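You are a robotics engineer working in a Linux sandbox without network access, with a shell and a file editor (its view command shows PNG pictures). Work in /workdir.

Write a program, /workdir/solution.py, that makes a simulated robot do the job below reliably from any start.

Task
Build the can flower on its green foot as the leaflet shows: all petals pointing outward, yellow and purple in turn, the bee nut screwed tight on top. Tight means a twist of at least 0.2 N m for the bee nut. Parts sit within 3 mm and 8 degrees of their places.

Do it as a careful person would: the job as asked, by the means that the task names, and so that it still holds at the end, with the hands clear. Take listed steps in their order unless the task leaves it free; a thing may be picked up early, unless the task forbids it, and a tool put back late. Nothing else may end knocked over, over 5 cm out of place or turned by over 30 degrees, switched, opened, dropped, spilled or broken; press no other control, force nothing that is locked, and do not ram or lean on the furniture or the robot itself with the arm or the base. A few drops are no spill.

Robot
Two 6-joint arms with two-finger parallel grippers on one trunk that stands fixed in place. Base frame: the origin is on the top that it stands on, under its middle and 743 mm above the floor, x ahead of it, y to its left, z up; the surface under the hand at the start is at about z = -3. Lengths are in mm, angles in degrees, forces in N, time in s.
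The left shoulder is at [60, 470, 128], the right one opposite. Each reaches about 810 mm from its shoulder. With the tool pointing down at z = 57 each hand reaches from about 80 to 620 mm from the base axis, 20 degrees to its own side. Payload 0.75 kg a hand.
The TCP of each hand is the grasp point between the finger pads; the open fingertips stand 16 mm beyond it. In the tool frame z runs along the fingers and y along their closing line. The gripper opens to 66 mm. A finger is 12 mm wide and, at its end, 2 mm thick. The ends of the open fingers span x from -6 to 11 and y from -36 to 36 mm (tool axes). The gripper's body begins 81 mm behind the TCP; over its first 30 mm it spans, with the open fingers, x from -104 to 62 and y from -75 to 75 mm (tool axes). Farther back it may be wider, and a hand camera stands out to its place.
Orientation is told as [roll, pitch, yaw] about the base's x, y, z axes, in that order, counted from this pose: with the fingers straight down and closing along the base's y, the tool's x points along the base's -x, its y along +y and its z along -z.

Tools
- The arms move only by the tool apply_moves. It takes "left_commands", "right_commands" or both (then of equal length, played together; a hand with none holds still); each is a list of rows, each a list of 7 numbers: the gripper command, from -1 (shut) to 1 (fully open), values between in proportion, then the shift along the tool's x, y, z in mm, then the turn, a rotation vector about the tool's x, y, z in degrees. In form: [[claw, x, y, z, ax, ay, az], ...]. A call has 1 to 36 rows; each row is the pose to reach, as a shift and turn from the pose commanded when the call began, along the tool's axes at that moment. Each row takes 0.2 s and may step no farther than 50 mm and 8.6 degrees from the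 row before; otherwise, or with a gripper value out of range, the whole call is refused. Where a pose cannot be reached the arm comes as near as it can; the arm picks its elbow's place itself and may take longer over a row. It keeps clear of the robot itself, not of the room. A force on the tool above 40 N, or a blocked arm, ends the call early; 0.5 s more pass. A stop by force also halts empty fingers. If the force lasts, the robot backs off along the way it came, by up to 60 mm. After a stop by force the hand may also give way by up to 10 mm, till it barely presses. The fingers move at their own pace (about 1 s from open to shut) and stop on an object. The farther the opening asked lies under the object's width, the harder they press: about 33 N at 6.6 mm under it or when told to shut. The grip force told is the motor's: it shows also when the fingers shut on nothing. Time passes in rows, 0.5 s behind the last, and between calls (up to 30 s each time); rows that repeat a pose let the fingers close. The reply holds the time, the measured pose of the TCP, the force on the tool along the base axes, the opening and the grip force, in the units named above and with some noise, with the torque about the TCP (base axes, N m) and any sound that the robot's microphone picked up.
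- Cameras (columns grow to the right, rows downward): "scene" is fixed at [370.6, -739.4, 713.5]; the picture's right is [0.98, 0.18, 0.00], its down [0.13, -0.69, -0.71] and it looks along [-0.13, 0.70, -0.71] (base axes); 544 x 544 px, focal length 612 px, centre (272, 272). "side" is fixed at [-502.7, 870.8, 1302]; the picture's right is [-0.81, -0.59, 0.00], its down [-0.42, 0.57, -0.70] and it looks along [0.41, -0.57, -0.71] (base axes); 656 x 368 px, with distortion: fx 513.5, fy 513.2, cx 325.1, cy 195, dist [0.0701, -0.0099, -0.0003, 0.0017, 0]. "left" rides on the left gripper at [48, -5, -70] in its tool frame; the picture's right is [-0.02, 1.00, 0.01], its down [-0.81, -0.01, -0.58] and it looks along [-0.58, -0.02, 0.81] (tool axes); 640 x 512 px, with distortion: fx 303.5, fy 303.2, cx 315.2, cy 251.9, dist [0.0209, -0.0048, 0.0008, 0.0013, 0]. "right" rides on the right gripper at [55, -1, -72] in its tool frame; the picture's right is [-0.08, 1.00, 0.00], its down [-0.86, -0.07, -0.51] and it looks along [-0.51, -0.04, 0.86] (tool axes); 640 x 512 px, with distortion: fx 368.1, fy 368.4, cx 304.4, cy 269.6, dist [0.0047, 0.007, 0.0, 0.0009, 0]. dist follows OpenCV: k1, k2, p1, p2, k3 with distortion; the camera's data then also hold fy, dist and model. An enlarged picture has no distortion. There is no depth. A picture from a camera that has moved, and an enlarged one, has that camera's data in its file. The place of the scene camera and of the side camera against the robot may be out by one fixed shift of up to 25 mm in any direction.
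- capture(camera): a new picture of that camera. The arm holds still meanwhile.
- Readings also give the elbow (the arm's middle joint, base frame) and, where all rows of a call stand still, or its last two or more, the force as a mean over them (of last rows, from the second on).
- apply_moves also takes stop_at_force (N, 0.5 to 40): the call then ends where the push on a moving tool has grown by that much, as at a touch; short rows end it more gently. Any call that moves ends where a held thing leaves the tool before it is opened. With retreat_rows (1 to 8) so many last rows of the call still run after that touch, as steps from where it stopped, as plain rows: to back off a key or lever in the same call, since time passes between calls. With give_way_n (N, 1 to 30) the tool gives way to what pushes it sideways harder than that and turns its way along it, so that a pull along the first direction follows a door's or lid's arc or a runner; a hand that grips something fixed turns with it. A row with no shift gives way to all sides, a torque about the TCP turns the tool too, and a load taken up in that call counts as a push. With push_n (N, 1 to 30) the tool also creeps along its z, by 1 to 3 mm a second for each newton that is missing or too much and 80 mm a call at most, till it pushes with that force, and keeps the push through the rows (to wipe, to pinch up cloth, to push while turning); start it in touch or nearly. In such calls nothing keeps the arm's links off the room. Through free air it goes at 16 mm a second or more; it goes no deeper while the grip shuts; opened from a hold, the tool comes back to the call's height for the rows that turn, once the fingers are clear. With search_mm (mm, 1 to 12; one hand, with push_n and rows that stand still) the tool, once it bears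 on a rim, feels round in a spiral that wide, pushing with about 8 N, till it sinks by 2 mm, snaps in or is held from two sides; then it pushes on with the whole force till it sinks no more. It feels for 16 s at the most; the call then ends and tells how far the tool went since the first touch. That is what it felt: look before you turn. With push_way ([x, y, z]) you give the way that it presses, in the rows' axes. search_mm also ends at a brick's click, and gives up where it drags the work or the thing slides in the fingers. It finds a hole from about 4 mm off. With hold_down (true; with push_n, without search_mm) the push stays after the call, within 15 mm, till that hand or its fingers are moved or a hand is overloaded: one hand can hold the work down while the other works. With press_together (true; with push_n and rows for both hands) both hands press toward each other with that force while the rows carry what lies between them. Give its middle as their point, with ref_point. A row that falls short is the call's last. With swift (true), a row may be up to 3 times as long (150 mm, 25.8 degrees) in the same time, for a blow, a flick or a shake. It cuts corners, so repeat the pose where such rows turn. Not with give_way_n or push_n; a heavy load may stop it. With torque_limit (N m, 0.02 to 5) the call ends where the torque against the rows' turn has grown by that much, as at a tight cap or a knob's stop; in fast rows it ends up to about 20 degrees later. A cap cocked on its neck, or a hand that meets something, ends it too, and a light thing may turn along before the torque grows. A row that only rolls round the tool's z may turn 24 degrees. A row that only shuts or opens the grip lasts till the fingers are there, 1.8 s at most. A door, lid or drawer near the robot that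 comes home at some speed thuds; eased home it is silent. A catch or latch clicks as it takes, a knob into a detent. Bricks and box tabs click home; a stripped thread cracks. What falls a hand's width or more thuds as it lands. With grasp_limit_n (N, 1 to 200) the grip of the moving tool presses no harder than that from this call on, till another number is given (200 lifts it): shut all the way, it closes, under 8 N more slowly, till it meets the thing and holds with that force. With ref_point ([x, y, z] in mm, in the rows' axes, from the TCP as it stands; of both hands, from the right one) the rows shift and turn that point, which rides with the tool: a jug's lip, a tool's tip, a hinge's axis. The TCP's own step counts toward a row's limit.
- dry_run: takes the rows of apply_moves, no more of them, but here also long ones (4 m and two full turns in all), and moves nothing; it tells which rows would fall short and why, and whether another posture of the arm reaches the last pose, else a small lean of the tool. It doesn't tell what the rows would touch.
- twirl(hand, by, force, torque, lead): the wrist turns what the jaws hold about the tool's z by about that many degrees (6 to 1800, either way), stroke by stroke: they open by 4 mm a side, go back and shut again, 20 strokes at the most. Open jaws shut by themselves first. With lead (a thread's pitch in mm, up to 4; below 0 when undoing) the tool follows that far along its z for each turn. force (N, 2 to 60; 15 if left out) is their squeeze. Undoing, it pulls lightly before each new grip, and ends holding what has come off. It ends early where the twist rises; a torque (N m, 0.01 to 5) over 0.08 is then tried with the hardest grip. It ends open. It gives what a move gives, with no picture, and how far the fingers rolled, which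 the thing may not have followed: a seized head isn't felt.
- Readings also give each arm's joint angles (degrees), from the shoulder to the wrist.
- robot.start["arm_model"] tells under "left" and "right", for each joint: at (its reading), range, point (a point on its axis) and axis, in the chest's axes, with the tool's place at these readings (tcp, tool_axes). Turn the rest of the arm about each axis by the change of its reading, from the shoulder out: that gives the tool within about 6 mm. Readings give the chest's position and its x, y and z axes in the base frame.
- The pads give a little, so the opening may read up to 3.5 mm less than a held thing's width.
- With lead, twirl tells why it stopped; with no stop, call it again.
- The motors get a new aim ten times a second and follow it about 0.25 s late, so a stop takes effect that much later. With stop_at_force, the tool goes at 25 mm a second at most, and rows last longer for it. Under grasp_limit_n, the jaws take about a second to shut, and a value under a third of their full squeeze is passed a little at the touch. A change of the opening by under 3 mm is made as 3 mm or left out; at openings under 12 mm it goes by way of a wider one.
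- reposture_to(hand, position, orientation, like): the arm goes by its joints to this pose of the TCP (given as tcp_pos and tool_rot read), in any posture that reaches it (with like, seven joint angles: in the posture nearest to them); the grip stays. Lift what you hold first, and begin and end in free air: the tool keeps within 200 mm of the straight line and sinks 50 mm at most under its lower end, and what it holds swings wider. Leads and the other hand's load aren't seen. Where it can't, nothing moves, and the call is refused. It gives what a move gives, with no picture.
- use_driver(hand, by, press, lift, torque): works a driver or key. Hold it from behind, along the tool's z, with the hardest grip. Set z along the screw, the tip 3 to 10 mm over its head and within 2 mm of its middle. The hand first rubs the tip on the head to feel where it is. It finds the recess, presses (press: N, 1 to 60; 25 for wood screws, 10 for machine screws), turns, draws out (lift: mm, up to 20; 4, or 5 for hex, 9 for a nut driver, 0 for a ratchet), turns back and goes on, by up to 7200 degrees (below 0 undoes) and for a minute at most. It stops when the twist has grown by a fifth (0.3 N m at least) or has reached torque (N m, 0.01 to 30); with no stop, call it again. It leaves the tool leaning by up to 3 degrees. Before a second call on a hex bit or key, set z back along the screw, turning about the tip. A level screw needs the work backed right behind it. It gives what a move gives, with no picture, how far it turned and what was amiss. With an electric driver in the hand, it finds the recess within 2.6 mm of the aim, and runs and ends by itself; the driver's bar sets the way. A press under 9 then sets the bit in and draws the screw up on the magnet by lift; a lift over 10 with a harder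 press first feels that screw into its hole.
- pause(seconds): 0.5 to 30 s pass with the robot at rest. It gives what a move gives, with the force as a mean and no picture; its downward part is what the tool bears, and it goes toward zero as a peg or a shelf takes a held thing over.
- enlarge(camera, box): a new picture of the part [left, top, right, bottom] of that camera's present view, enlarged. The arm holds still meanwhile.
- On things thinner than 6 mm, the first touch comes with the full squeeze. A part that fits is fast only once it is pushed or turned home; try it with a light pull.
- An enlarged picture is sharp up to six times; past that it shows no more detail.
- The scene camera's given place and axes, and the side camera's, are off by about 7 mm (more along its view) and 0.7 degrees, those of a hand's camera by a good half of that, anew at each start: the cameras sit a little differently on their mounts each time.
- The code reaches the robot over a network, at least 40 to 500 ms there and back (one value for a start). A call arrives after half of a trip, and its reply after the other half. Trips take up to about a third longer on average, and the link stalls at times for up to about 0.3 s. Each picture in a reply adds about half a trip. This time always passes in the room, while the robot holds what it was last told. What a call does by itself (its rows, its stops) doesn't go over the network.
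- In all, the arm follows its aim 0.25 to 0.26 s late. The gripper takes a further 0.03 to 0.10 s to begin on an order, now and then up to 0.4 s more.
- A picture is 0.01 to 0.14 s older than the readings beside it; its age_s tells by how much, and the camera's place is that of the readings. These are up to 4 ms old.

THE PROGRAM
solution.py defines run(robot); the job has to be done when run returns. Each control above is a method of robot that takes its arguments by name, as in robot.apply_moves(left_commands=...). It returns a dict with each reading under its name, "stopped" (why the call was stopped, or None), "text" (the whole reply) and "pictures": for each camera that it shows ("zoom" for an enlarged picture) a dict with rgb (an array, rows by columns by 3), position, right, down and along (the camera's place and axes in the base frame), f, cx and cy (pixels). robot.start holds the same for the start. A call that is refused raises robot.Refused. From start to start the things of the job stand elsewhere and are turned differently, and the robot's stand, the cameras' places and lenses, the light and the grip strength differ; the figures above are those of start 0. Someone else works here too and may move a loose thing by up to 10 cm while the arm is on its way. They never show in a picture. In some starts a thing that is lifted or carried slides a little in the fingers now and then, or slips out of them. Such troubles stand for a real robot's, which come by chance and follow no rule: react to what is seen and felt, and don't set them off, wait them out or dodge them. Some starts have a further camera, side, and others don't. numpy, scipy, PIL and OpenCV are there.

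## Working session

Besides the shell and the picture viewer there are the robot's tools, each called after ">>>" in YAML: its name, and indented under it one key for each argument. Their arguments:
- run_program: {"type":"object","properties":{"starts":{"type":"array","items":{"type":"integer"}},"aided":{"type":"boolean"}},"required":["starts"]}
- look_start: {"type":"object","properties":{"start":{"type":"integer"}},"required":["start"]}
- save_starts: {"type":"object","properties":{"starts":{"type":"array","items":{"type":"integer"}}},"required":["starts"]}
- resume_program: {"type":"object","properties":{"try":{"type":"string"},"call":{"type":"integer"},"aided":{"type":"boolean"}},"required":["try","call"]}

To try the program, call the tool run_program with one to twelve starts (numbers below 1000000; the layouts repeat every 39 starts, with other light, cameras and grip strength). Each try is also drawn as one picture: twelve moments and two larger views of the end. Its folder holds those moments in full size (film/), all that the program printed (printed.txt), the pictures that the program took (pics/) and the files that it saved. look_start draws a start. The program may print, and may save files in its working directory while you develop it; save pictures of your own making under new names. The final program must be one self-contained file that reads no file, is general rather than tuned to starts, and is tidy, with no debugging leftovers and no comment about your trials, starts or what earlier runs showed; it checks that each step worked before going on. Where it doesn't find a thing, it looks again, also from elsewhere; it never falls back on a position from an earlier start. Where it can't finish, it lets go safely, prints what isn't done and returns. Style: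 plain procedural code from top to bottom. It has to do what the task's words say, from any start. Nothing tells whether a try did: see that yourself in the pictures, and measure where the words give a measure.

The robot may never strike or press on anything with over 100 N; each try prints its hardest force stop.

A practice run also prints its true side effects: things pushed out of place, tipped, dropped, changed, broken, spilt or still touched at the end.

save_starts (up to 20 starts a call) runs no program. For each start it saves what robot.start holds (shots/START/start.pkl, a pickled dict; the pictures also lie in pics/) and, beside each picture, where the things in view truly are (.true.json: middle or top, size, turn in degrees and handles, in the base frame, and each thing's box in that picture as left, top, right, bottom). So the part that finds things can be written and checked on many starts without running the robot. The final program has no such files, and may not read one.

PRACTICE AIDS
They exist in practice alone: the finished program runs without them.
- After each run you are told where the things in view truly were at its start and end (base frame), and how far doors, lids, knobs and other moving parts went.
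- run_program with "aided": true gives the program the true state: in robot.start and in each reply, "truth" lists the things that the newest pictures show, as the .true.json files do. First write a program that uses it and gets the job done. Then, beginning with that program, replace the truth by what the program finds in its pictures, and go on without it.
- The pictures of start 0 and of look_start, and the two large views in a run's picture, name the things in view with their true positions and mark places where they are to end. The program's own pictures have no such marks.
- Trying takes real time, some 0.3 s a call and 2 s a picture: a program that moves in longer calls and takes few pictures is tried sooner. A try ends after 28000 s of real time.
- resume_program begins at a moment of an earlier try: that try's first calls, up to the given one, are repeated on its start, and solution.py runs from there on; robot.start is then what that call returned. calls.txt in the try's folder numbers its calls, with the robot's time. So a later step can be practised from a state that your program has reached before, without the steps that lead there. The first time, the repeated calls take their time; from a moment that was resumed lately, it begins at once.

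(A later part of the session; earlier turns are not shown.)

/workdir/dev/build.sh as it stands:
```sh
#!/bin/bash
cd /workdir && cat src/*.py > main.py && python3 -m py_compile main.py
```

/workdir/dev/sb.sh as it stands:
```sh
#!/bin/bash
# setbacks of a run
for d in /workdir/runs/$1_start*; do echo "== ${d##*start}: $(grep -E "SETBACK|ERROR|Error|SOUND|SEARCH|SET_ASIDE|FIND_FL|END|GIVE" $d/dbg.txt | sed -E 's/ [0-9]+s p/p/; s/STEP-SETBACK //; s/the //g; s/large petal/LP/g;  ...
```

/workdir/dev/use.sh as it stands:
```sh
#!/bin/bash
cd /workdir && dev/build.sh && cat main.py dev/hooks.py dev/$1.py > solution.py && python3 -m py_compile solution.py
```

```bash
cd /workdir && cat src/60_survey.py
```

```text
# ---------------------------------------------------------------- looking over the table, and calibrating

SURVEY = np.array([[75, -40, 130, -5, 35, -160], [65, 10, 65, -30, 80, -150], [60, -15, 95, -25, 110, -85],
                   [45, 30, 35, 25, 105, 130], [30, -10, 105, 10, 40, 120], [-25, -40, 120, 35, 115, 45],
                   [20, -5, 90, -40, 95, -65], [15, -40, 120, -30, 65, -155]], float)
SURVEYS = [[(hand, np.clip(joints + change, LOWEST, HIGHEST)) for hand, joints in itertools.product(HANDS, SURVEY)]
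           for change in (0, [12, -4, 0, 0, 0, 40], [-12, -4, 0, 0, 0, -40])]
PATCH_AREAS = {"foot": (2500, 11000), "bead": (130, 650), "leaves": (200, 2300), "large disc": (2200, 7500),
               "small disc": (1600, 5500), "large petal": (35, 2600), "small petal": (35, 1800),
               "dome": (250, 1000), "bee": (50, 1000)}


def same_part(a, b, reach):
    if (a["kind"], a["colour"]) != (b["kind"], b["colour"]) or norm(middle_of(a) - middle_of(b)) > reach:
        return False
    return norm(six_of(inv(a["pose"]) @ twisted_like(b["kind"], b["pose"], a["pose"]))[3:]) < 22


def twisted_like(kind, pose, model):
    """Of the poses that look the same as this one, the one that is turned most like the model."""
    relative, period = pose[:3, :3].T @ model[:3, :3], SHAPES[kind]["period"]
    twist = np.degrees(np.arctan2(relative[1, 0] - relative[0, 1], relative[0, 0] + relative[1, 1]))
    return pose @ turn("z", twist - wrap(twist, period) if period else twist)


def leeway(hand):
    """How far off, in mm, this hand's camera may still place a thing."""
    views = {sighting["joints"].round().tobytes() for sighting in WORLD["sightings"] if sighting["hand"] == hand}
    return (50, 40, 22, 12)[min(len(views), 3)]


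def refind(picture, part):
    """Looks for a known part at or near its place."""
    kind, colour, rest = part["kind"], part["colour"], shift(z=-WORLD["table"]) @ part["pose"]
    twists = (0,) if not SHAPES[kind]["period"] else (0, -5, 5)
    poses = likely_poses(picture, kind, colour_mask(picture, colour), middle_of(part),
                         [turn("z", twist) @ rest for twist in twists], 1)
    sighting = best_fit(picture, kind, colour, poses + [part["pose"]], part)
    return sighting if sighting and same_part(part, sighting, max(15, leeway(picture["hand"]))) else None


def recognise(picture, kind, colour, patch, thorough, part=None, level=0.0):
    """The sighting of a part that makes this patch and lies at this height over the table, if there is one."""
    place = on_level(picture, outline_of(patch), level + 10).mean(0)
    rests = shift(z=level) @ ways_to_lie(kind, thorough)
    poses = likely_poses(picture, kind, patch, place, rests, 8 if thorough else 4)
    doubt, least = leeway(picture["hand"]), 0.4 if WORLD["surveyed"] else 0.55
    sighting = best_fit(picture, kind, colour, poses, part, slack=(doubt * 0.7, 10.0))
    return sighting if sighting and sighting["shown"] > least and abs(lowest_point(sighting) - level - 5) < doubt else None


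def lowest_point(part):
    return moved(part["pose"], SHAPES[part["kind"]]["hull"])[:, 2].min() - WORLD["table"]


def parts_in(picture, outline, thorough=False):
    """Sightings of the parts within an outline on the table."""
    region, place = covered(picture, [outline]), outline.mean(0)
    per_mm = picture["focal"] / moved(inv(camera_of(picture)), place)[2]
    known = parts_that_are("loose", "built")
    found = [refind(picture, part) for part in known
             if part["state"] == "loose" and norm((middle_of(part) - place)[:2]) < spread(outline) + 10]
    found = [sighting for sighting in found if sighting]
    for kind, colour in wanted() if WORLD["surveyed"] else KIT:
        free = ~grown(parts_mask(picture, found + known * WORLD["surveyed"]), 5)
        if kind == "spacer":
            places = patches(region & free, 250 * per_mm ** 2)[:1] if not found else []
        else:
            least, most = np.array(PATCH_AREAS[kind]) * per_mm ** 2
            places = [patch for patch in patches(~grown(~grown(colour_mask(picture, colour), 3), 3) & free, least)
                      if patch.sum() < most and region[patch].mean() > 0.4][:2]
        for patch in places:
            sighting = recognise(picture, kind, colour, patch, False)
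            sighting = sighting or thorough and recognise(picture, kind, colour, patch, True)
            if sighting and all(norm(middle_of(sighting) - middle_of(earlier)) > 8 for earlier in found):
                found.append(sighting)
    return found


def wanted():
    """The kinds and colours of which parts are still missing."""
    have = [(part["kind"], part["colour"]) for part in WORLD["parts"] if part["state"] != "lost"]
    return [sort for sort, count in KIT.items() if have.count(sort) < count]


def sighted_pose(sighting, scale=None):
    local = sighting["local"]
    return camera_of(sighting) @ frame(local[:3, :3], local[:3, 3] * (scale or WORLD["scale"]) / sighting["scale"])


def group_sightings():
    """Makes a part of each group of sightings that agree."""
    WORLD["parts"] = []
    for sighting in sorted(WORLD["sightings"], key=lambda sighting: -sighting["score"]):
        sighting["pose"] = sighted_pose(sighting)
        near = [part for part in WORLD["parts"] if same_part(
            part, sighting, 8 + max(leeway(sighting["hand"]), leeway(part["sightings"][0]["hand"])))]
        if near:
            min(near, key=lambda part: norm(middle_of(part) - middle_of(sighting)))["sightings"].append(sighting)
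        else:
            WORLD["parts"].append(new_part(sighting))


def new_part(sighting):
    return dict(kind=sighting["kind"], colour=sighting["colour"], pose=sighting["pose"], state="loose",
                sightings=[sighting], failed=[], setbacks=0, removals=0, slot=None, effort=0.0, rise=0.0, twist=0.0, checked=0)


def resting_errors(kind, pose, table):
    """How far a part that stands upright is from standing level on the table, in units of what is usual."""
    rest = SHAPES[kind]["rests"]["on its tab" if kind == "small petal" else "upright"]
    if angle_between(pose[2, :3], rest[2, :3]) > 12:
        return np.zeros(3)
    usual = [1.0, 1.5, 0.5] if "petal" in kind else [0.1, 0.1, 0.2]
    return np.r_[np.degrees(pose[2, :2] - rest[2, :2]), pose[2, 3] - rest[2, 3] - table] / usual


def sighting_weights(sighting):
    local, radius = sighting["local"], SHAPES[sighting["kind"]]["radius"]
    ray = local[:3, 3] @ local[:3, :3] * (0.001 + 0.06 / radius)
    floor = np.diag([0.2, 0.2, 0.2, 0.2, 0.2, 0.15 if SHAPES[sighting["kind"]]["period"] else 1000]) ** 2
    floor[:3, :3] += np.outer(ray, ray)
    return np.linalg.cholesky(inv(sighting["doubt"] + floor)).T


def fingertip_shape():
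    """The edges round the tips of the open fingers, in the tool frame."""
    edges = []
    for side in (-1, 1):
        rim = FINGERTIP + [0, side * FULL_GAP / 2, 0] + np.array(
            [[-7.5, 0.56 * side, -8], [-5.1, 0, 0], [5.1, 0, 0], [8.05, 0.56 * side, -8]])
        edges += [edge_samples(np.linspace(a, b, 12)[2:-2], unit(b - a), UP, -UP, True) for a, b in zip(rim, rim[1:])]
    return dict(edges=np.vstack(edges), planes=[], middle=FINGERTIP, radius=35.0)


def sight_fingers(picture):
    """Finds how a camera sits on its hand from where it sees the open fingertips."""
    arm = ARMS[picture["hand"]]
    for depth in (-8, 0, 8):
        sighting = dict(pose=camera_of(picture) @ shift(z=depth) @ inv(arm["told_mount"]))
        for reach in (9, 1):
            sighting = fit_pose(picture, "fingertips", sighting["pose"], reach=reach, slack=(6.0, 0.01))
        if sighting["score"] > max(arm["finger_score"], 0.7):
            arm.update(finger_score=sighting["score"], sighted_mount=inv(sighting["local"]))


def apply_calibration(values):
    for hand, (offsets, slip) in zip(HANDS, values[:24].reshape(2, 2, 6)):
        ARMS[hand].update(offsets=offsets, mount=nudge(slip) @ ARMS[hand]["sighted_mount"])
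    WORLD["table"] = values[24]


def calibration_errors(values, changes):
    """For each part, how far its sightings are from its pose, and its pose from resting on the table."""
    apply_calibration(values)
    errors = []
    for part, change in zip(WORLD["parts"], changes):
        pose = part["pose"] @ nudge(change)
        rows = [np.r_[resting_errors(part["kind"], pose, values[24]), 0, 0, 0]]
        for sighting in part["sightings"]:
            seen = sighted_pose(sighting, values[25] / 100)
            rows.append(sighting["weights"] @ six_of(inv(seen) @ twisted_like(part["kind"], pose, seen)))
        errors += rows
    return np.array(errors)


def calibrate(rounds=2):
    """Solves for the joints' offsets, the cameras' mounts, the table's height, the parts' size and their poses."""
    usual = np.r_[np.zeros(24), -4, 96.5]
    slips = [0.15 if ARMS[hand]["finger_score"] else 4.0 for hand in HANDS]
    spreads = np.r_[np.ravel([[2, 1, 1, 4, 2, 4, slip, slip, slip, 0.4, 0.4, 0.4] for slip in slips]), 6, 3]
    values = WORLD.get("calibration", usual)
    group_sightings()
    parts = WORLD["parts"]
    owners = np.repeat(range(len(parts)), [1 + len(part["sightings"]) for part in parts])
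    still = np.zeros((len(parts), 6))
    for tolerance in np.geomspace(40, 3, rounds) if parts else ():
        errors = calibration_errors(values, still)
        slopes = np.zeros((len(errors), 6, 26 + still.size))
        for i, step in enumerate(np.eye(26) / 100):
            slopes[:, :, i] = (calibration_errors(values + step, still) - errors) * 100
        for i, step in enumerate(np.eye(6) / 100):
            slopes[range(len(errors)), :, 26 + 6 * owners + i] = (calibration_errors(values, still + step) - errors) * 100
        stiffness = np.r_[spreads, np.full(still.size, 100)] ** -2.0
        step = np.zeros(len(stiffness))
        for width in np.geomspace(5 * tolerance, 3, 4):
            weights = 1 / np.hypot(1, norm(errors + slopes @ step, axis=1) / width)
            rows, rest = (slopes * weights[:, None, None]).reshape(-1, len(step)), (errors * weights[:, None]).ravel()
            step = np.linalg.solve(rows.T @ rows + np.diag(stiffness),
                                   stiffness * np.r_[usual - values, still.ravel()] - rows.T @ rest)
        values = values + step[:26]
        for part, change in zip(parts, step[26:].reshape(-1, 6)):
            part["pose"] = part["pose"] @ nudge(change)
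    WORLD["calibration"] = values
    apply_calibration(values)
    build_shapes(values[25] / 100)


def known_at(outline):
    """The known part that fills this outline, if there is one."""
    for part in parts_that_are("loose", "built"):
        if cKDTree(part_cloud(part)[:, :2]).query(outline[:, :2])[0].max() < (6 if WORLD["surveyed"] else 22):
            return part
    return None


def look_round(hand, thorough=False):
    """Takes a wide picture and a close one of each thing in it that is new or helps to calibrate."""
    wide = take_picture(hand)
    learn_cast(wide)
    outlines = []
    for outline in spots_in(wide):
        if all(norm(outline.mean(0) - earlier.mean(0)) > 0.75 * spread(earlier) for earlier in outlines):
            outlines.append(outline)
    eye = camera_of(wide)[:3, 3]
    outlines = [(outline, known_at(outline)) for outline in outlines if norm(outline.mean(0) - eye) < 560]
    new = [outline for outline, part in outlines if not part
           and (thorough or sum(norm(outline.mean(0) - place) < 15 for place in WORLD["blanks"]) < 2)]
    known = sorted(((outline, part) for outline, part in outlines if part and not WORLD["surveyed"]),
                   key=lambda pair: 12 * len(pair[1]["sightings"]) - min(SHAPES[pair[1]["kind"]]["radius"], 45))
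    sightings = []
    for outline in new + [outline for outline, _ in known[:5]]:
        found = parts_in(zoom_on(hand, outline, 14 if spread(outline) > 14 else 45), outline, thorough)
        sightings += [sighting for sighting in found if not any(same_part(sighting, seen, 8) for seen in sightings)]
        if not found:
            WORLD["blanks"].append(outline.mean(0))
    return wide, sightings


def survey_from(hand, joints, views):
    if clearances(hand, [pose_at(hand, joints)], obstacles())[0] > 9:
        travel(hand, joints)
        wide, sightings = look_round(hand, thorough=len(views) >= len(SURVEYS[0]))
        views.append(wide)
        sight_fingers(wide)
        WORLD["sightings"] += [dict(sighting, weights=sighting_weights(sighting)) for sighting in sightings]
        if sightings:
            calibrate()


def evidence(sightings):
    """How strongly sightings speak for a part; more than 1 will do."""
    return sum(((sighting["score"] - 0.5) / 0.18) ** 2 for sighting in sightings)


def survey():
    """Looks over the table with both hands till all parts are found, and calibrates the arms on them."""
    views = []
    for looks in SURVEYS:
        for hand, joints in looks:
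            attempt(survey_from, hand, joints, views)
        calibrate(rounds=3)
        ranked = sorted(WORLD["parts"], key=lambda part: -evidence(part["sightings"]))
        ranked = [part for part in ranked if -6 < lowest_point(part) < 25 and evidence(part["sightings"]) > 1]
        WORLD["parts"] = [part for sort, count in KIT.items()
                          for part in [part for part in ranked if sort == (part["kind"], part["colour"])][:count]]
        map_table(views)
        if not wanted():
            break
    WORLD["surveyed"] = True


def draw_in(hand):
    """Folds an arm and parks it, before anything is known of the table."""
    start = read_joints(hand)
    folded = np.r_[start[0], PARKED[1:]]
    follow(hand, swing_path(hand, start, folded) + swing_path(hand, folded, PARKED), swift=True)


def begin(robot):
    set_up_arms(robot)
    WORLD.clear()
    WORLD.update(table=-4.0, parts=[], sightings=[], blanks=[], sought=[], fixed=robot_cloud(), surveyed=False)
    build_shapes(0.965)
    SHAPES["fingertips"] = fingertip_shape()
    for hand in HANDS:
        attempt(draw_in, hand)
```

```bash
cd /workdir && cat src/65_looking.py src/30_space.py
```

```text
# ---------------------------------------------------------------- looking at known parts, and for missing ones

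LOOKING_GAP = 44.0


def best_views(hand, poses, costs, points, part=None):
    """Joint readings for up to three of the tool poses that are free, cheap and show the points well."""
    poses, mount, lens = np.array(poses), ARMS[hand]["mount"], ARMS[hand]["lens"]
    joints = joints_for(hand, poses)
    free = np.flatnonzero(joint_room(joints) > 2)
    if len(free):
        free = free[clearances(hand, poses[free], obstacles()) > 9]
    own, others = hand_screens(hand, np.eye(4), coming_gap(hand)), part_screens(points.mean(0), part)
    ranked, views = [], []
    for i in sorted(free, key=lambda i: costs[i]):
        if len(ranked) > 24 and costs[i] > sorted(ranked)[8][0]:
            break
        camera = poses[i] @ mount
        shown = points[inside(lens, pixels(lens, moved(inv(camera), points)), 14)]
        shown = shown[unscreened(moved(inv(poses[i]), shown), mount[:3, 3], own, 2.0)]
        share = unscreened(shown, camera[:3, 3], others).sum() / len(points)
        ranked.append((costs[i] + 1 - share + 2 * max(0.3 - share, 0), i))
    for _, i in sorted(ranked):
        if all(norm(poses[i, :3, 3] - poses[taken, :3, 3]) > 45 for taken in views):
            views.append(i)
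    return list(joints[views[:3]])


def close_views(hand, near, part, points=None):
    """Views of a part from close by, with the tool turned nearly as it is in a given pose."""
    if points is None:
        skin = SHAPES[part["kind"]]["skin"]
        points = moved(part["pose"], skin[::1 + len(skin) // 50, :3])
    steps = np.array(list(itertools.product(range(-75, 26, 25), range(-210, 211, 35), (25, 45, 75, 110), (0, 18))))
    poses = [near @ turn("y", -tilt) @ shift(x, y, -back) for x, y, back, tilt in steps]
    views = best_views(hand, poses, norm(steps * [1.2, 1.2, 1, 3], axis=1) / 420, points, part)
    if not views:
        raise Setback(f"the {part['kind']} cannot be seen from there")
    return views


def overviews(hand, place, tilts=(12, 30, 48), sides=(-50, 50)):
    """Views of the table round a place, from different sides."""
    place = np.r_[place[:2], WORLD["table"]]
    points = place + np.vstack([circle(radius, 0, 12) for radius in (25, 70, 115)])
    away = bearing(place - ARMS[hand]["shoulder"])
    steps = np.array(list(itertools.product(tilts, range(0, 360, 45), (240, 310), (0, -33, 33))))
    views = []
    for side in sides:
        poses = [shift(*place) @ turn("z", away + side) @ turn("y", 180 - tilt) @ turn("z", roll) @ shift(z=-distance)
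                 @ turn("y", aside) @ turn("x", -10) @ inv(ARMS[hand]["mount"]) for tilt, roll, distance, aside in steps]
        views += best_views(hand, poses, (steps[:, 0] + np.abs(steps[:, 3])) / 150, points)[:1]
    return views


def take_in(sighting):
    """Books a sighting: of a known part, or of one that is missing."""
    for part in parts_that_are("loose"):
        if same_part(part, sighting, 12):
            part["pose"] = levelled(part["kind"], sighting["pose"])
            return
    if (sighting["kind"], sighting["colour"]) in wanted() and evidence([sighting]) > 1:
        lost = [part for part in parts_that_are("lost", kind=sighting["kind"]) if part["colour"] == sighting["colour"]]
        if not lost:
            WORLD["parts"].append(new_part(sighting))
        (lost or WORLD["parts"])[-1].update(state="loose", pose=levelled(sighting["kind"], sighting["pose"]))


def levelled(kind, pose):
    """A round part that is seen nearly upright stands upright."""
    return aligned(pose, UP) if "petal" not in kind and pose[2, 2] > 0.995 else pose


def stray_patches(picture, colour, least):
    """The patches of a colour that no known part accounts for."""
    known = parts_mask(picture, [part for part in parts_that_are("loose", "built") if part["colour"] == colour])
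    return patches(~grown(~grown(colour_mask(picture, colour), 2), 2) & ~grown(known, picture["focal"] / 80), least)


def look_on_flower(hand, wide, kind, colour):
    """The best sighting, if any, of a part that has fallen onto the flower or under it."""
    ledges = [0.0] + [part["pose"][2, 3] - WORLD["table"] + 6 for part in parts_that_are("built")
                      if part["kind"] in ("foot", "leaves", *PETAL_OF)]
    sightings = []
    for outline in map(outline_of, stray_patches(wide, colour, 60)[:3]):
        levels = [level for level in ledges if norm((on_level(wide, outline, level).mean(0) - rod_top())[:2]) < 125]
        if levels:
            close = zoom_on(hand, on_level(wide, outline, levels[0]), 30)
            for patch, level, thorough in itertools.product(stray_patches(close, colour, 150)[:1], levels, (False, True)):
                sightings.append(recognise(close, kind, colour, patch, thorough, level=level))
    return sorted(filter(None, sightings), key=lambda sighting: sighting["score"])[-1:]


def search_from(hand, joints, sort):
    if sort in wanted() and clearances(hand, [pose_at(hand, joints)], obstacles())[0] > 9:
        travel(hand, joints)
        if ARMS[hand]["gap"] < FULL_GAP:
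            set_gap(hand, FULL_GAP)
        wide, sightings = look_round(hand, thorough=True)
        for sighting in sightings:
            take_in(sighting)
        for sighting in look_on_flower(hand, wide, *sort) if sort in wanted() and parts_that_are("built") else ():
            take_in(sighting)


def search(sort):
    """Looks for the missing parts of a kind and colour: where they were last seen, under the flower, then all over.

    A part that was let go in its place, and is found nowhere else, is taken to be hidden there.
    """
    kind, looks = sort[0], []
    for part in parts_that_are("lost", kind=kind):
        place = middle_of(part)
        hands = sorted(HANDS, key=lambda hand: norm(tool_pose(hand)[:3, 3] - place))
        looks += [(hand, joints) for hand in hands for joints in overviews(hand, place)]
    for hand in HANDS if looks and parts_that_are("built") else ():
        looks += [(hand, joints) for joints in overviews(hand, rod_top(), (52, 62), (-65, 0, 65))]
    for hand, joints in itertools.chain(looks, *SURVEYS):
        attempt(search_from, hand, joints, sort)
    for part in parts_that_are("lost", kind=kind):
        if "seat" in part and part["colour"] == sort[1]:
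            print(f"A {kind} could not be checked.")
            part.update(state="built", pose=part.pop("seat"), checked=np.inf)
    if sort in wanted():
        WORLD["sought"].append(sort)
        raise Setback(f"a {kind} is not found")


def swing_of_petals(picture, disc):
    """By how much the petals of a disc have swung round the rod, as their colours tell it."""
    swings, load, back = np.arange(-60, 60), ARMS[picture["hand"]]["load"], inv(camera_of(picture))
    held = [dict(load, pose=pose_at(picture["hand"], picture["joints"]) @ inv(load["grasp"]))] if load else []
    free, match = ~parts_mask(picture, held) & ~finger_mask(picture), -np.abs(swings) / 200
    for petal in parts_that_are("built", kind=PETAL_OF[disc["kind"]]):
        shape, paint = SHAPES[petal["kind"]], (colour_mask(picture, petal["colour"]) - 0.6) * free
        points = moved(inv(disc["pose"]) @ slot_pose(disc, petal["slot"]), shape["skin"][shape["painted"], :3])
        for i, swing in enumerate(swings):
            spots = pixels(picture, moved(back @ disc["pose"] @ turn("z", swing), points))
            match[i] += np.mean(values_at(paint, spots) * inside(picture, spots))
    return swings[match.argmax()]


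def slot_match(picture, disc, twists):
    """For each twist of a disc, how clearly the picture shows the edges of its empty slots: from 0 to 1."""
    follow_anchor(disc)
    local = inv(camera_of(picture)) @ disc["pose"]
    edges = seen_edges(picture, disc["kind"], disc["pose"], screens_in(picture, middle_of(disc), disc))[0]
    slots = edges[edges[:, 8] + edges[:, 11] > 1.99]
    if len(slots) < 14:
        return np.zeros(len(twists))
    strengths = np.array([contrasts(picture, *drawn_edges(picture, local @ turn("z", twist), slots), 1.5)[1].max(1)
                          for twist in twists])
    return (strengths / (strengths + 4)).mean(1)


def turn_to_slots(picture, disc):
    """Finds how a disc on the rod is turned: by its empty slots, if need be after a rough guess by its petals.

    Tells whether it is sure of that.
    """
    kind, seen = disc["kind"], disc["pose"]
    planted, swing = len(parts_that_are("built", kind=PETAL_OF[kind])), swing_of_petals(picture, disc)
    twists = np.linspace(-1, 1, 81) * (12 if planted else 30)
    for guess in (swing, 0):
        disc["pose"] = seen @ turn("z", guess)
        if planted == 6:
            return True
        pose = disc["pose"] @ turn("z", twists[slot_match(picture, disc, twists).argmax()])
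        disc["pose"] = fit_pose(picture, kind, pose, screens_in(picture, middle_of(disc), disc), 0.5, (1.0, 2.0))["pose"]
        if slot_match(picture, disc, [0])[0] > 0.6:
            return True
    disc["pose"] = seen
    follow_anchor(disc)
    return False


def look_at(hand, part, margin=9.0):
    """Measures a part anew from where the hand is. A loose one may have shifted a little or fallen over."""
    kind, colour = part["kind"], part["colour"]
    picture = zoom_on(hand, moved(part["pose"], SHAPES[kind]["hull"]), margin)
    sighting = best_fit(picture, kind, colour, [part["pose"]], part, reach=3.0, slack=(3.0, 3.0))
    if not sighting or sighting["score"] < 0.72:
        rivals = [sighting, refind(picture, part)]
        if part["state"] == "loose":
            free = ~parts_mask(picture, [near for near in parts_that_are("loose", "built") if near is not part])
            paint = patches(colour_mask(picture, colour) & free & grown(parts_mask(picture, [part]), 90), 200)
            rivals += [recognise(picture, kind, colour, patch, rare, part) for patch in paint[:1] for rare in (False, True)]
        sighting = max(filter(None, rivals), key=lambda rival: rival["score"], default=None)
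    if not sighting or sighting["shown"] < (0.12 if kind in PETAL_OF else 0.2):
        return False
    part["pose"] = twisted_like(kind, sighting["pose"], part["pose"])
    if kind == "foot":
        eye = camera_of(picture)[:3, 3]
        top = eye + (rod_top() - eye) * (WORLD["table"] - eye[2]) / (part["pose"][2, 3] - eye[2])
        part["pose"] = frame(aligned(part["pose"], UP)[:3, :3], top - UP * SHAPES["foot"]["height"])
    elif part["state"] == "built" and kind in PETAL_OF:
        return turn_to_slots(picture, part)
    else:
        part["pose"] = levelled(kind, part["pose"])
    return True


def look_past_fingers(hand, disc):
    """Corrects a disc's pose by as much of it as shows from right over it."""
    picture = zoom_on(hand, moved(disc["pose"], SHAPES[disc["kind"]]["hull"]), 4.0)
    sighting = fit_pose(picture, disc["kind"], disc["pose"], screens_in(picture, middle_of(disc), disc), 1.5, (0.8, 0.3))
    if sighting["score"] > 0.7 and norm((sighting["pose"] - disc["pose"])[:3, 3]) < 1.8:
        disc["pose"] = sighting["pose"]


def go_and_look(hand, near, part, points=None):
    for joints in close_views(hand, near, part, points):
        travel(hand, joints)
        if look_at(hand, part):
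            return True
    return False


def slid_poses(kind, pose, tool):
    """Poses that a held part may have come to: swung or slid in the fingers, spun, or tipped before they shut."""
    tip, base = tool @ shift(*FINGERTIP), pose @ shift(z=SHAPES[kind]["hull"][:, 2].min())
    changes = [turn("y", angle) for angle in (0, -7, 7, -14, 14, -22, 22, -32, 32, -44, 44)]
    for way in (-1, 1):
        changes += [turn("x", 8 * way), turn("z", 8 * way), shift(x=6 * way), shift(z=6 * way)]
    spun = [pose @ turn("z", angle) for angle in (-12, 12, -24, 24, -36, 36, -48, 48)[:SHAPES[kind]["period"] // 15]]
    tipped = [base @ turn("y", angle) @ inv(base) @ pose for angle in (13, 26, -13)]
    return [tip @ change @ inv(tip) @ pose for change in changes] + spun + tipped


def look_in_hand(hand):
    """Measures how the part lies between the fingers, unless other things hide it."""
    part, tool = ARMS[hand]["load"], tool_pose(hand)
    kind, pose = part["kind"], tool @ inv(part["grasp"])
    picture = zoom_on(hand, moved(pose, SHAPES[kind]["hull"]), 6.0)
    points = moved(pose, seen_edges(picture, kind, pose, hand_screens(hand, tool, picture["gap"], part))[0][:, :3])
    if unscreened(points, camera_of(picture)[:3, 3], part_screens(pose[:3, 3], part)).sum() < 0.5 * len(points):
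        return False
    sighting = None
    for poses, reach, slack in (([pose], 0.5, 1.0), ([pose], 2.5, 2.0), (slid_poses(kind, pose, tool), 5.0, 4.0)):
        if not sighting or sighting["score"] < (0.75 if reach > 3 else 0.85):
            rival = best_fit(picture, kind, None, poses, part, reach=reach, slack=(slack, 2 * slack))
            if rival and (not sighting or rival["score"] > sighting["score"] + 0.04):
                sighting = rival
    if sighting:
        part["grasp"] = inv(twisted_like(kind, sighting["pose"], pose)) @ pose_at(hand, picture["joints"])
    return bool(sighting)


# ---------------------------------------------------------------- free space

FINGERTIP = np.array([3.6, 0.0, 16.5])
PARKED = np.array([-8.0, -28.0, 104.0, 0.0, 95.0, 0.0])


def finger_section(back):
    """Half the width, the inner face's setback and the thickness of a finger, this far behind its tip."""
    return min(5.1 + 0.35 * back, 29), 0.07 * back, min(2 + 0.42 * back, 24)


def hand_balls(hand, gap):
    """Balls (x, y, z, radius) that fill the hand, in its tool frame."""
    balls = []
    for back, side in itertools.product((1.2, 4, 7.5, 12.5, 19.5, 28.5, 40, 56, 76), (-1, 1)):
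        half, setback, thickness = finger_section(back)
        for x in np.linspace(-1, 1, 3) * (half - thickness / 2):
            balls.append([FINGERTIP[0] + x, side * (gap / 2 + setback + thickness / 2), FINGERTIP[2] - back,
                          thickness / 2 + 0.03 * back])
    balls += [[x, y, -93, 21] for x in (-16, 12) for y in np.linspace(-62, 62, 6)]
    balls += [[*ARMS[hand]["mount"][:3, 3] - [0, 0, 9], 19], [35, 0, -102, 22], [-90, 0, -117, 44], [-52, 0, -120, 30]]
    return np.array(balls + [[-8, 0, z, 42] for z in (-128, -165, -200)])


def load_balls(kind, grasp):
    """Balls on a part that is held with this grasp, in the tool frame."""
    skin = SHAPES[kind]["skin"][:, :3]
    _, sparse = np.unique(np.round(skin / 9), axis=0, return_index=True)
    return np.c_[moved(inv(grasp), skin[sparse]), np.full(len(sparse), 5.0)]


def arm_balls(hand, poses, gap, extra=None):
    """The middles (pose, ball, 3) and the radii of the balls that fill the hand and the forearm."""
    balls = hand_balls(hand, gap) if extra is None else np.vstack([hand_balls(hand, gap), extra])
    middles = np.einsum("kij,nj->kni", poses[:, :3, :3], balls[:, :3]) + poses[:, None, :3, 3]
    joints = inverse(hand, poses) * ARMS[hand]["signs"]
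    elbow = Rotation.from_euler("ZY", joints[:, :2], degrees=True).apply(UPPER_ARM) + ARMS[hand]["shoulder"]
    wrist = poses[:, :3, 3] - HAND_LENGTH * poses[:, :3, 2]
    forearm = wrist[:, None] + np.linspace(0.2, 1, 5)[:, None] * (elbow - wrist)[:, None]
    return np.hstack([middles, forearm]), np.r_[balls[:, 3], np.full(5, 42.0)]


def robot_cloud():
    """Points on the robot's post, and as near to the bases of its arms as it lets a hand come."""
    rings = [circle(55 if z < 95 else 28, z, 32) for z in range(5, 600, 12)]
    for hand in HANDS:
        under = ARMS[hand]["shoulder"] * [1, 1, 0]
        rings += [circle(80 if z < 60 else 100 if z < 130 else 62, z, 44) + under for z in range(5, 175, 12)]
    return np.vstack(rings)


def arm_cloud(hand):
    """Points on a hand and its forearm, as they stand."""
    middles, radii = arm_balls(hand, tool_pose(hand)[None], finger_gap(hand))
    globe = np.vstack([circle(np.sqrt(1 - z * z), z, 10) for z in np.linspace(-0.9, 0.9, 6)])
    return (middles[0, :, None] + radii[:, None, None] * globe).reshape(-1, 3)


def offering_hands():
    """The hand, if any, that holds a part up for the other one to take."""
    return [hand for hand in HANDS if ARMS[hand]["load"] and ARMS[hand]["load"]["state"] == "loose"]


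def part_cloud(part):
    return moved(part["pose"], SHAPES[part["kind"]]["skin"][:, :3])


def parts_that_are(*states, kind=None):
    return [part for part in WORLD["parts"] if part["state"] in states and kind in (None, part["kind"])]


def obstacles(left_out=None, added=()):
    """A search tree of points on all that stands on the table, with a part left out or more points added."""
    clouds = [part_cloud(part) for part in parts_that_are("loose", "built") if part is not left_out]
    return cKDTree(np.vstack([WORLD["fixed"], *clouds, *map(arm_cloud, offering_hands()), *added]), balanced_tree=False)


def ball_room(middles, radii, tree, far):
    """How far each ball is from the table and the obstacles, counted no farther than far."""
    room = np.minimum(middles[..., 2] - WORLD["table"] - radii, far)
    for group in (radii < 8, (radii >= 8) & (radii < 25), radii >= 25):
        distances = tree.query(middles[:, group], distance_upper_bound=radii[group].max() + far)[0]
        room[:, group] = np.minimum(room[:, group], distances - radii[group])
    return room


def clearances(hand, poses, tree):
    """For each tool pose, the least distance from the arm and its load to the table and the obstacles."""
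    load = ARMS[hand]["load"]
    extra = load_balls(load["kind"], load["grasp"]) if load else None
    return ball_room(*arm_balls(hand, np.asarray(poses), coming_gap(hand), extra), tree, 24.0).min(1)


def ease(hand, poses, gap, tree):
    """For each tool pose, the room that the arm has, as a share of what it needs for close work."""
    middles, radii = arm_balls(hand, np.asarray(poses), gap)
    return (ball_room(middles, radii, tree, 12.0) / np.minimum(1.2 + 0.35 * radii, 6)).min(1)


def route_room(hand, stops, tree):
    """How much more room a route has than it needs; it needs less near its ends."""
    path = [stops[0]]
    for a, b in zip(stops, stops[1:]):
        path += list(np.linspace(a, b, 2 + int(np.abs((b - a) * [1, 1, 1, 0.5, 0.5, 0.3]).max() / 1.8))[1:])
    poses = np.array([pose_at(hand, joints) for joints in path])
    room = clearances(hand, poses, tree)
    needs = [min(room[end], 8) - 3 + 0.15 * norm(poses[:, :3, 3] - poses[end, :3, 3], axis=1) for end in (0, -1)]
    return (room - np.minimum(np.minimum(*needs), 18)).min()


def raised(joints, rise, fold=0):
    return np.clip(joints + [0, -rise - fold, fold, 0, 0, 0], LOWEST, HIGHEST) if rise or fold else joints


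def bent_route(hand, route, tree):
    """Shifts the stops of a route by trial till it has room."""
    dice, route, room = np.random.default_rng(0), np.array(route), route_room(hand, route, tree)
    for _ in range(300):
        shifts = dice.normal(size=route.shape) * [1, 0.7, 1, 2, 2, 4] * dice.choice([0, 3, 12], (len(route), 1))
        trial = np.vstack([route[0], np.clip(route + shifts, LOWEST, HIGHEST)[1:-1], route[-1]])
        room, route = max((room, route), (route_room(hand, trial, tree), trial), key=lambda pair: pair[0])
        if room >= -1:
            break
    if room < -8:
        raise Setback("there is no free way")
    return route


def travel(hand, goal, rest=2):
    """Swings the arm to these joint readings, over or round what is in the way."""
    if goal is not PARKED and not offering_hands() and np.abs(read_joints(other(hand)) - PARKED)[:3].max() > 8:
        travel(other(hand), PARKED, rest=0)
    start, tree = read_joints(hand), obstacles(added=[arm_cloud(other(hand))])
    routes = [[start, goal]] + [[start, raised((start + goal) / 2, rise), goal] for rise in (4, 9, 15)]
    backed = [[joints_for(hand, pose_at(hand, end) @ shift(z=-back)) for end in (start, goal)] for back in (35, 80)]
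    routes += [[start, first, raised((first + last) / 2, rise), last, goal] for first, last in backed for rise in (0, 9)
               if joint_room(np.array([first, last])).min() > 0 and np.abs([first - start, last - goal]).max() < 40]
    rises = sorted(itertools.product((0, 6, 13, 22), (0, 6, 13, 22), (0, 25)), key=sum)[1:]
    routes += [[start, raised(start, up, fold), raised(goal, down, fold), goal] for up, down, fold in rises]
    routes += [[start, raised(start, up), raised(start, 24, 25), raised(goal, 24, 25), raised(goal, down), goal]
               for up, down in itertools.product((8, 20), repeat=2)]
    route = next((route for route in routes if route_room(hand, route, tree) >= 0), None)
    if route is None:
        route = bent_route(hand, max(routes[4:], key=lambda route: route_room(hand, route, tree)), tree)
    path = [joints for a, b in zip(route, route[1:]) if a is not b for joints in swing_path(hand, a, b)]
    follow(hand, path, rest, swift=True)
```

```bash
cd /workdir && dev/build.sh && dev/use.sh full; rm -rf runs/045_*/pics; df -h /workdir | tail -1
```

```text
/dev/vda        252G   15G   67G  19% /
```

>>> run_program:
  starts: [24,25,32,36,23,15]

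```text
start 24: the program ran to its end; ended at 161 s after 202 calls; force stops 0; side effects: the hand isn't clear of cf foot; picture: runs/046_start24/film.png
truly, at the start (base frame, mm): flower foot middle [211.0, 85.0, 74.0], turned 47.0 degrees; long stem bead middle [340.0, 338.0, 11.0], turned -22.0 degrees; pair of leaves middle [453.0, 0.0, 6.0], turned 100.0 degrees; long stem bead middle [442.0, -157.0, 11.0], turned -177.0 degrees; large slotted disc middle [422.0, 355.0, 11.0], turned -144.0 degrees; spacer bead middle [111.0, -63.0, 7.0], turned 25.0 degrees; small slotted disc middle [322.0, -94.0, 11.0], turned 127.0 degrees; domed bead middle [446.0, 108.0, 6.0], turned 34.0 degrees; large petal middle [369.0, 29.0, 2.0], turned -63.0 degrees; large petal middle [182.0, -117.0, 2.0], turned -175.0 degrees; large petal middle [246.0, -263.0, 2.0], turned -69.0 degrees; large petal middle [328.0, -304.0, 2.0], turned 158.0 degrees; large petal middle [92.0, -110.0, 2.0], turned 122.0 degrees; large petal middle [593.0, -316.0, 2.0], turned -130.0 degrees; small petal middle [170.0, 248.0, 10.0], turned -162.0 degrees; small petal middle [358.0, 141.0, 10.0], turned 170.0 degrees
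truly, at the end (base frame, mm): flower foot middle [211.0, 85.0, 74.0], turned 47.0 degrees; long stem bead middle [211.0, 85.0, 28.0], turned -1.0 degrees; pair of leaves middle [453.0, 0.0, 6.0], turned 100.0 degrees; long stem bead middle [442.0, -157.0, 11.0], turned -177.0 degrees; large slotted disc middle [422.0, 355.0, 11.0], turned -144.0 degrees; spacer bead middle [111.0, -63.0, 7.0], turned 25.0 degrees; small slotted disc middle [322.0, -94.0, 11.0], turned 127.0 degrees; domed bead middle [446.0, 108.0, 6.0], turned 34.0 degrees; large petal middle [369.0, 29.0, 2.0], turned -63.0 degrees; large petal middle [182.0, -117.0, 2.0], turned -175.0 degrees; large petal middle [246.0, -263.0, 2.0], turned -69.0 degrees; large petal middle [328.0, -304.0, 2.0], turned 158.0 degrees; large petal middle [92.0, -110.0, 2.0], turned 122.0 degrees; large petal middle [593.0, -316.0, 2.0], turned -130.0 degrees; small petal middle [170.0, 248.0, 10.0], turned -162.0 degrees; small petal middle [358.0, 141.0, 10.0], turned 170.0 degrees
TypeError("attempt() got multiple values for argument 'step'")
{'calls': 202, 'pics': 167} 204 34

start 25: the program ran to its end; ended at 147 s after 210 calls; force stops 0; side effects: cf foot is still touched; picture: runs/046_start25/film.png
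truly, at the start (base frame, mm): flower foot middle [334.0, -116.0, 67.0], turned 159.0 degrees; long stem bead middle [297.0, 137.0, 7.0], turned -35.0 degrees; pair of leaves middle [430.0, -30.0, 2.0], turned 31.0 degrees; long stem bead middle [342.0, 151.0, 7.0], turned 177.0 degrees; large slotted disc middle [319.0, -11.0, 7.0], turned -98.0 degrees; spacer bead middle [386.0, 53.0, 3.0], turned -47.0 degrees; small slotted disc middle [147.0, 15.0, 7.0], turned -50.0 degrees; domed bead middle [492.0, -327.0, 2.0], turned 141.0 degrees; large petal middle [240.0, -321.0, -2.0], turned -106.0 degrees; large petal middle [100.0, -209.0, -2.0], turned -123.0 degrees; large petal middle [329.0, -265.0, 15.0], turned -85.0 degrees; large petal middle [485.0, -249.0, 7.0], turned 107.0 degrees; large petal middle [121.0, -98.0, -2.0], turned -177.0 degrees; large petal middle [444.0, -161.0, -2.0], turned 23.0 degrees; small petal middle [408.0, 331.0, 6.0], turned -154.0 degrees; small petal middle [466.0, 117.0, 6.0], turned -115.0 degrees
truly, at the end (base frame, mm): flower foot middle [334.0, -116.0, 67.0], turned 159.0 degrees; long stem bead middle [334.0, -116.0, 23.0], turned -22.0 degrees; pair of leaves middle [430.0, -30.0, 2.0], turned 31.0 degrees; long stem bead middle [342.0, 151.0, 7.0], turned 177.0 degrees; large slotted disc middle [319.0, -11.0, 7.0], turned -98.0 degrees; spacer bead middle [386.0, 53.0, 3.0], turned -47.0 degrees; small slotted disc middle [147.0, 15.0, 7.0], turned -50.0 degrees; domed bead middle [492.0, -327.0, 2.0], turned 141.0 degrees; large petal middle [240.0, -321.0, -2.0], turned -106.0 degrees; large petal middle [100.0, -209.0, -2.0], turned -123.0 degrees; large petal middle [329.0, -265.0, 15.0], turned -85.0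 degrees; large petal middle [485.0, -249.0, 7.0], turned 107.0 degrees; large petal middle [121.0, -98.0, -2.0], turned -177.0 degrees; large petal middle [444.0, -161.0, -2.0], turned 23.0 degrees; small petal middle [408.0, 331.0, 6.0], turned -154.0 degrees; small petal middle [466.0, 117.0, 6.0], turned -115.0 degrees
TypeError("attempt() got multiple values for argument 'step'")
{'calls': 210, 'pics': 168} 210 35

start 32: the program ran to its end; ended at 199 s after 186 calls; force stops 0; side effects: the hand isn't clear of cf foot; picture: runs/046_start32/film.png
truly, at the start (base frame, mm): flower foot middle [97.0, 103.0, 69.0], turned -177.0 degrees; long stem bead middle [14.0, -87.0, 6.0], turned -61.0 degrees; pair of leaves middle [426.0, 103.0, 1.0], turned -93.0 degrees; long stem bead middle [179.0, 122.0, 6.0], turned -147.0 degrees; large slotted disc middle [328.0, -95.0, 6.0], turned 110.0 degrees; spacer bead middle [177.0, -80.0, 2.0], turned 28.0 degrees; small slotted disc middle [260.0, 148.0, 6.0], turned -110.0 degrees; domed bead middle [299.0, 33.0, 1.0], turned 178.0 degrees; large petal middle [347.0, -18.0, -3.0], turned -7.0 degrees; large petal middle [98.0, -187.0, -3.0], turned 61.0 degrees; large petal middle [419.0, -138.0, -3.0], turned -1.0 degrees; large petal middle [524.0, -335.0, -3.0], turned -7.0 degrees; large petal middle [138.0, -299.0, -3.0], turned -151.0 degrees; large petal middle [220.0, 36.0, -3.0], turned 74.0 degrees; small petal middle [393.0, 184.0, 6.0], turned -41.0 degrees; small petal middle [81.0, 224.0, 6.0], turned 116.0 degrees
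truly, at the end (base frame, mm): flower foot middle [97.0, 103.0, 69.0], turned -177.0 degrees; long stem bead middle [14.0, -87.0, 6.0], turned -61.0 degrees; pair of leaves middle [426.0, 103.0, 1.0], turned -93.0 degrees; long stem bead middle [98.0, 103.0, 23.0], turned -169.0 degrees; large slotted disc middle [328.0, -95.0, 6.0], turned 110.0 degrees; spacer bead middle [177.0, -80.0, 2.0], turned 28.0 degrees; small slotted disc middle [260.0, 148.0, 6.0], turned -110.0 degrees; domed bead middle [299.0, 33.0, 1.0], turned 178.0 degrees; large petal middle [347.0, -18.0, -3.0], turned -7.0 degrees; large petal middle [98.0, -187.0, -3.0], turned 61.0 degrees; large petal middle [419.0, -138.0, -3.0], turned -1.0 degrees; large petal middle [524.0, -335.0, -3.0], turned -7.0 degrees; large petal middle [138.0, -299.0, -3.0], turned -151.0 degrees; large petal middle [220.0, 36.0, -3.0], turned 74.0 degrees; small petal middle [393.0, 184.0, 6.0], turned -41.0 degrees; small petal middle [81.0, 224.0, 6.0], turned 116.0 degrees
TypeError("attempt() got multiple values for argument 'step'")
{'calls': 186, 'pics': 147} 222 31

start 36: the program ran to its end; ended at 184 s after 190 calls; force stops 0; side effects: the hand isn't clear of cf foot; picture: runs/046_start36/film.png
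truly, at the start (base frame, mm): flower foot middle [311.0, -9.0, 71.0], turned -88.0 degrees; long stem bead middle [153.0, -139.0, 10.0], turned 107.0 degrees; pair of leaves middle [455.0, 3.0, 5.0], turned 80.0 degrees; long stem bead middle [340.0, -209.0, 10.0], turned -177.0 degrees; large slotted disc middle [164.0, 119.0, 10.0], turned -177.0 degrees; spacer bead middle [91.0, -111.0, 6.0], turned 164.0 degrees; small slotted disc middle [125.0, -41.0, 10.0], turned -103.0 degrees; domed bead middle [328.0, -163.0, 5.0], turned 119.0 degrees; large petal middle [397.0, -170.0, 1.0], turned -108.0 degrees; large petal middle [386.0, -328.0, 1.0], turned 166.0 degrees; large petal middle [173.0, -339.0, 1.0], turned -97.0 degrees; large petal middle [261.0, -115.0, 1.0], turned -94.0 degrees; large petal middle [296.0, -279.0, 18.0], turned -94.0 degrees; large petal middle [479.0, -400.0, 1.0], turned -73.0 degrees; small petal middle [495.0, 203.0, 9.0], turned -84.0 degrees; small petal middle [410.0, 85.0, 9.0], turned 9.0 degrees
truly, at the end (base frame, mm): flower foot middle [311.0, -9.0, 71.0], turned -88.0 degrees; long stem bead middle [153.0, -139.0, 10.0], turned 107.0 degrees; pair of leaves middle [455.0, 3.0, 5.0], turned 80.0 degrees; long stem bead middle [310.0, -9.0, 26.0], turned 59.0 degrees; large slotted disc middle [164.0, 119.0, 10.0], turned -177.0 degrees; spacer bead middle [91.0, -111.0, 6.0], turned 164.0 degrees; small slotted disc middle [125.0, -41.0, 10.0], turned -103.0 degrees; domed bead middle [328.0, -163.0, 5.0], turned 119.0 degrees; large petal middle [397.0, -170.0, 1.0], turned -108.0 degrees; large petal middle [386.0, -328.0, 1.0], turned 166.0 degrees; large petal middle [173.0, -339.0, 1.0], turned -97.0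 degrees; large petal middle [261.0, -115.0, 1.0], turned -94.0 degrees; large petal middle [296.0, -279.0, 18.0], turned -94.0 degrees; large petal middle [479.0, -400.0, 1.0], turned -73.0 degrees; small petal middle [495.0, 203.0, 9.0], turned -84.0 degrees; small petal middle [410.0, 85.0, 9.0], turned 9.0 degrees
TypeError("attempt() got multiple values for argument 'step'")
{'calls': 190, 'pics': 151} 221 34

start 23: the program ran to its end; ended at 263 s after 324 calls; force stops 0; side effects: the hand isn't clear of cf foot; picture: runs/046_start23/film.png
truly, at the start (base frame, mm): flower foot middle [272.0, 11.0, 74.0], turned -34.0 degrees; long stem bead middle [151.0, -138.0, 10.0], turned 79.0 degrees; pair of leaves middle [436.0, -164.0, 5.0], turned -65.0 degrees; long stem bead middle [485.0, -161.0, 10.0], turned 126.0 degrees; large slotted disc middle [307.0, -235.0, 10.0], turned -79.0 degrees; spacer bead middle [451.0, 9.0, 6.0], turned -23.0 degrees; small slotted disc middle [461.0, 283.0, 10.0], turned -33.0 degrees; domed bead middle [358.0, -428.0, 5.0], turned 47.0 degrees; large petal middle [411.0, -267.0, 1.0], turned -160.0 degrees; large petal middle [78.0, -291.0, 1.0], turned 149.0 degrees; large petal middle [134.0, -212.0, 1.0], turned -101.0 degrees; large petal middle [514.0, -411.0, 1.0], turned -90.0 degrees; large petal middle [193.0, -356.0, 9.0], turned 147.0 degrees; large petal middle [427.0, -369.0, 19.0], turned -99.0 degrees; small petal middle [370.0, -106.0, 10.0], turned 103.0 degrees; small petal middle [189.0, 180.0, 10.0], turned 115.0 degrees
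truly, at the end (base frame, mm): flower foot middle [272.0, 11.0, 74.0], turned -34.0 degrees; long stem bead middle [272.0, 11.0, 27.0], turned -116.0 degrees; pair of leaves middle [436.0, -164.0, 5.0], turned -65.0 degrees; long stem bead middle [485.0, -161.0, 10.0], turned 126.0 degrees; large slotted disc middle [307.0, -235.0, 10.0], turned -79.0 degrees; spacer bead middle [451.0, 9.0, 6.0], turned -23.0 degrees; small slotted disc middle [461.0, 283.0, 10.0], turned -33.0 degrees; domed bead middle [358.0, -428.0, 5.0], turned 47.0 degrees; large petal middle [411.0, -267.0, 1.0], turned -160.0 degrees; large petal middle [78.0, -291.0, 1.0], turned 149.0 degrees; large petal middle [134.0, -212.0, 1.0], turned -101.0 degrees; large petal middle [514.0, -411.0, 1.0], turned -90.0 degrees; large petal middle [193.0, -356.0, 9.0], turned 147.0 degrees; large petal middle [427.0, -369.0, 19.0], turned -99.0 degrees; small petal middle [370.0, -106.0, 10.0], turned 103.0 degrees; small petal middle [189.0, 180.0, 10.0], turned 115.0 degrees
TypeError("attempt() got multiple values for argument 'step'")
{'calls': 324, 'pics': 260} 347 72

start 15: the program ran to its end; ended at 157 s after 192 calls; force stops 0; side effects: the hand isn't clear of cf foot; picture: runs/046_start15/film.png
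truly, at the start (base frame, mm): flower foot middle [363.0, -35.0, 69.0], turned 144.0 degrees; long stem bead middle [97.0, 280.0, 7.0], turned -124.0 degrees; pair of leaves middle [470.0, -29.0, 2.0], turned -79.0 degrees; long stem bead middle [403.0, -149.0, 7.0], turned 167.0 degrees; large slotted disc middle [314.0, -163.0, 7.0], turned -74.0 degrees; spacer bead middle [159.0, 213.0, 3.0], turned 158.0 degrees; small slotted disc middle [204.0, 131.0, 7.0], turned -103.0 degrees; domed bead middle [266.0, -62.0, 2.0], turned -28.0 degrees; large petal middle [213.0, -234.0, -1.0], turned -100.0 degrees; large petal middle [415.0, -287.0, 10.0], turned -37.0 degrees; large petal middle [198.0, -84.0, -1.0], turned 88.0 degrees; large petal middle [28.0, -166.0, -1.0], turned -132.0 degrees; large petal middle [239.0, -322.0, -1.0], turned 21.0 degrees; large petal middle [370.0, -295.0, 6.0], turned -10.0 degrees; small petal middle [443.0, 350.0, 7.0], turned -6.0 degrees; small petal middle [297.0, 134.0, 7.0], turned 135.0 degrees
truly, at the end (base frame, mm): flower foot middle [353.0, -56.0, 69.0], turned 144.0 degrees; long stem bead middle [97.0, 280.0, 7.0], turned -124.0 degrees; pair of leaves middle [470.0, -29.0, 2.0], turned -79.0 degrees; long stem bead middle [403.0, -149.0, 7.0], turned 167.0 degrees; large slotted disc middle [314.0, -163.0, 7.0], turned -74.0 degrees; spacer bead middle [159.0, 213.0, 3.0], turned 158.0 degrees; small slotted disc middle [204.0, 131.0, 7.0], turned -103.0 degrees; domed bead middle [266.0, -62.0, 2.0], turned -28.0 degrees; large petal middle [213.0, -234.0, -1.0], turned -100.0 degrees; large petal middle [415.0, -287.0, 10.0], turned -37.0 degrees; large petal middle [198.0, -84.0, -1.0], turned 88.0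 degrees; large petal middle [28.0, -166.0, -1.0], turned -132.0 degrees; large petal middle [239.0, -322.0, -1.0], turned 21.0 degrees; large petal middle [370.0, -295.0, 6.0], turned -10.0 degrees; small petal middle [443.0, 350.0, 7.0], turned -6.0 degrees; small petal middle [297.0, 134.0, 7.0], turned 135.0 degrees
TypeError("attempt() got multiple values for argument 'step'")
{'calls': 192, 'pics': 162} 203 34
```

```bash
cd /workdir && dev/sb.sh 046
```

```text
== 15: TypeError: attempt() got multiple values for argument 'step' [192p161] END ['bead'] 20 [0.0] 
== 23: [289p248] bead is not where it was [297p254] SEARCH ('bead', 'green') TypeError: attempt() got multiple values for argument 'step' [324p259] END ['leaves'] 19 [0.0] 
== 24: TypeError: attempt() got multiple values for argument 'step' [202p166] END ['leaves'] 19 [0.0] 
== 25: TypeError: attempt() got multiple values for argument 'step' [210p167] END ['leaves'] 19 [0.0] 
== 32: TypeError: attempt() got multiple values for argument 'step' [186p146] END ['leaves'] 19 [0.0] 
== 36: TypeError: attempt() got multiple values for argument 'step' [190p150] END ['leaves'] 19 [0.0] 
```

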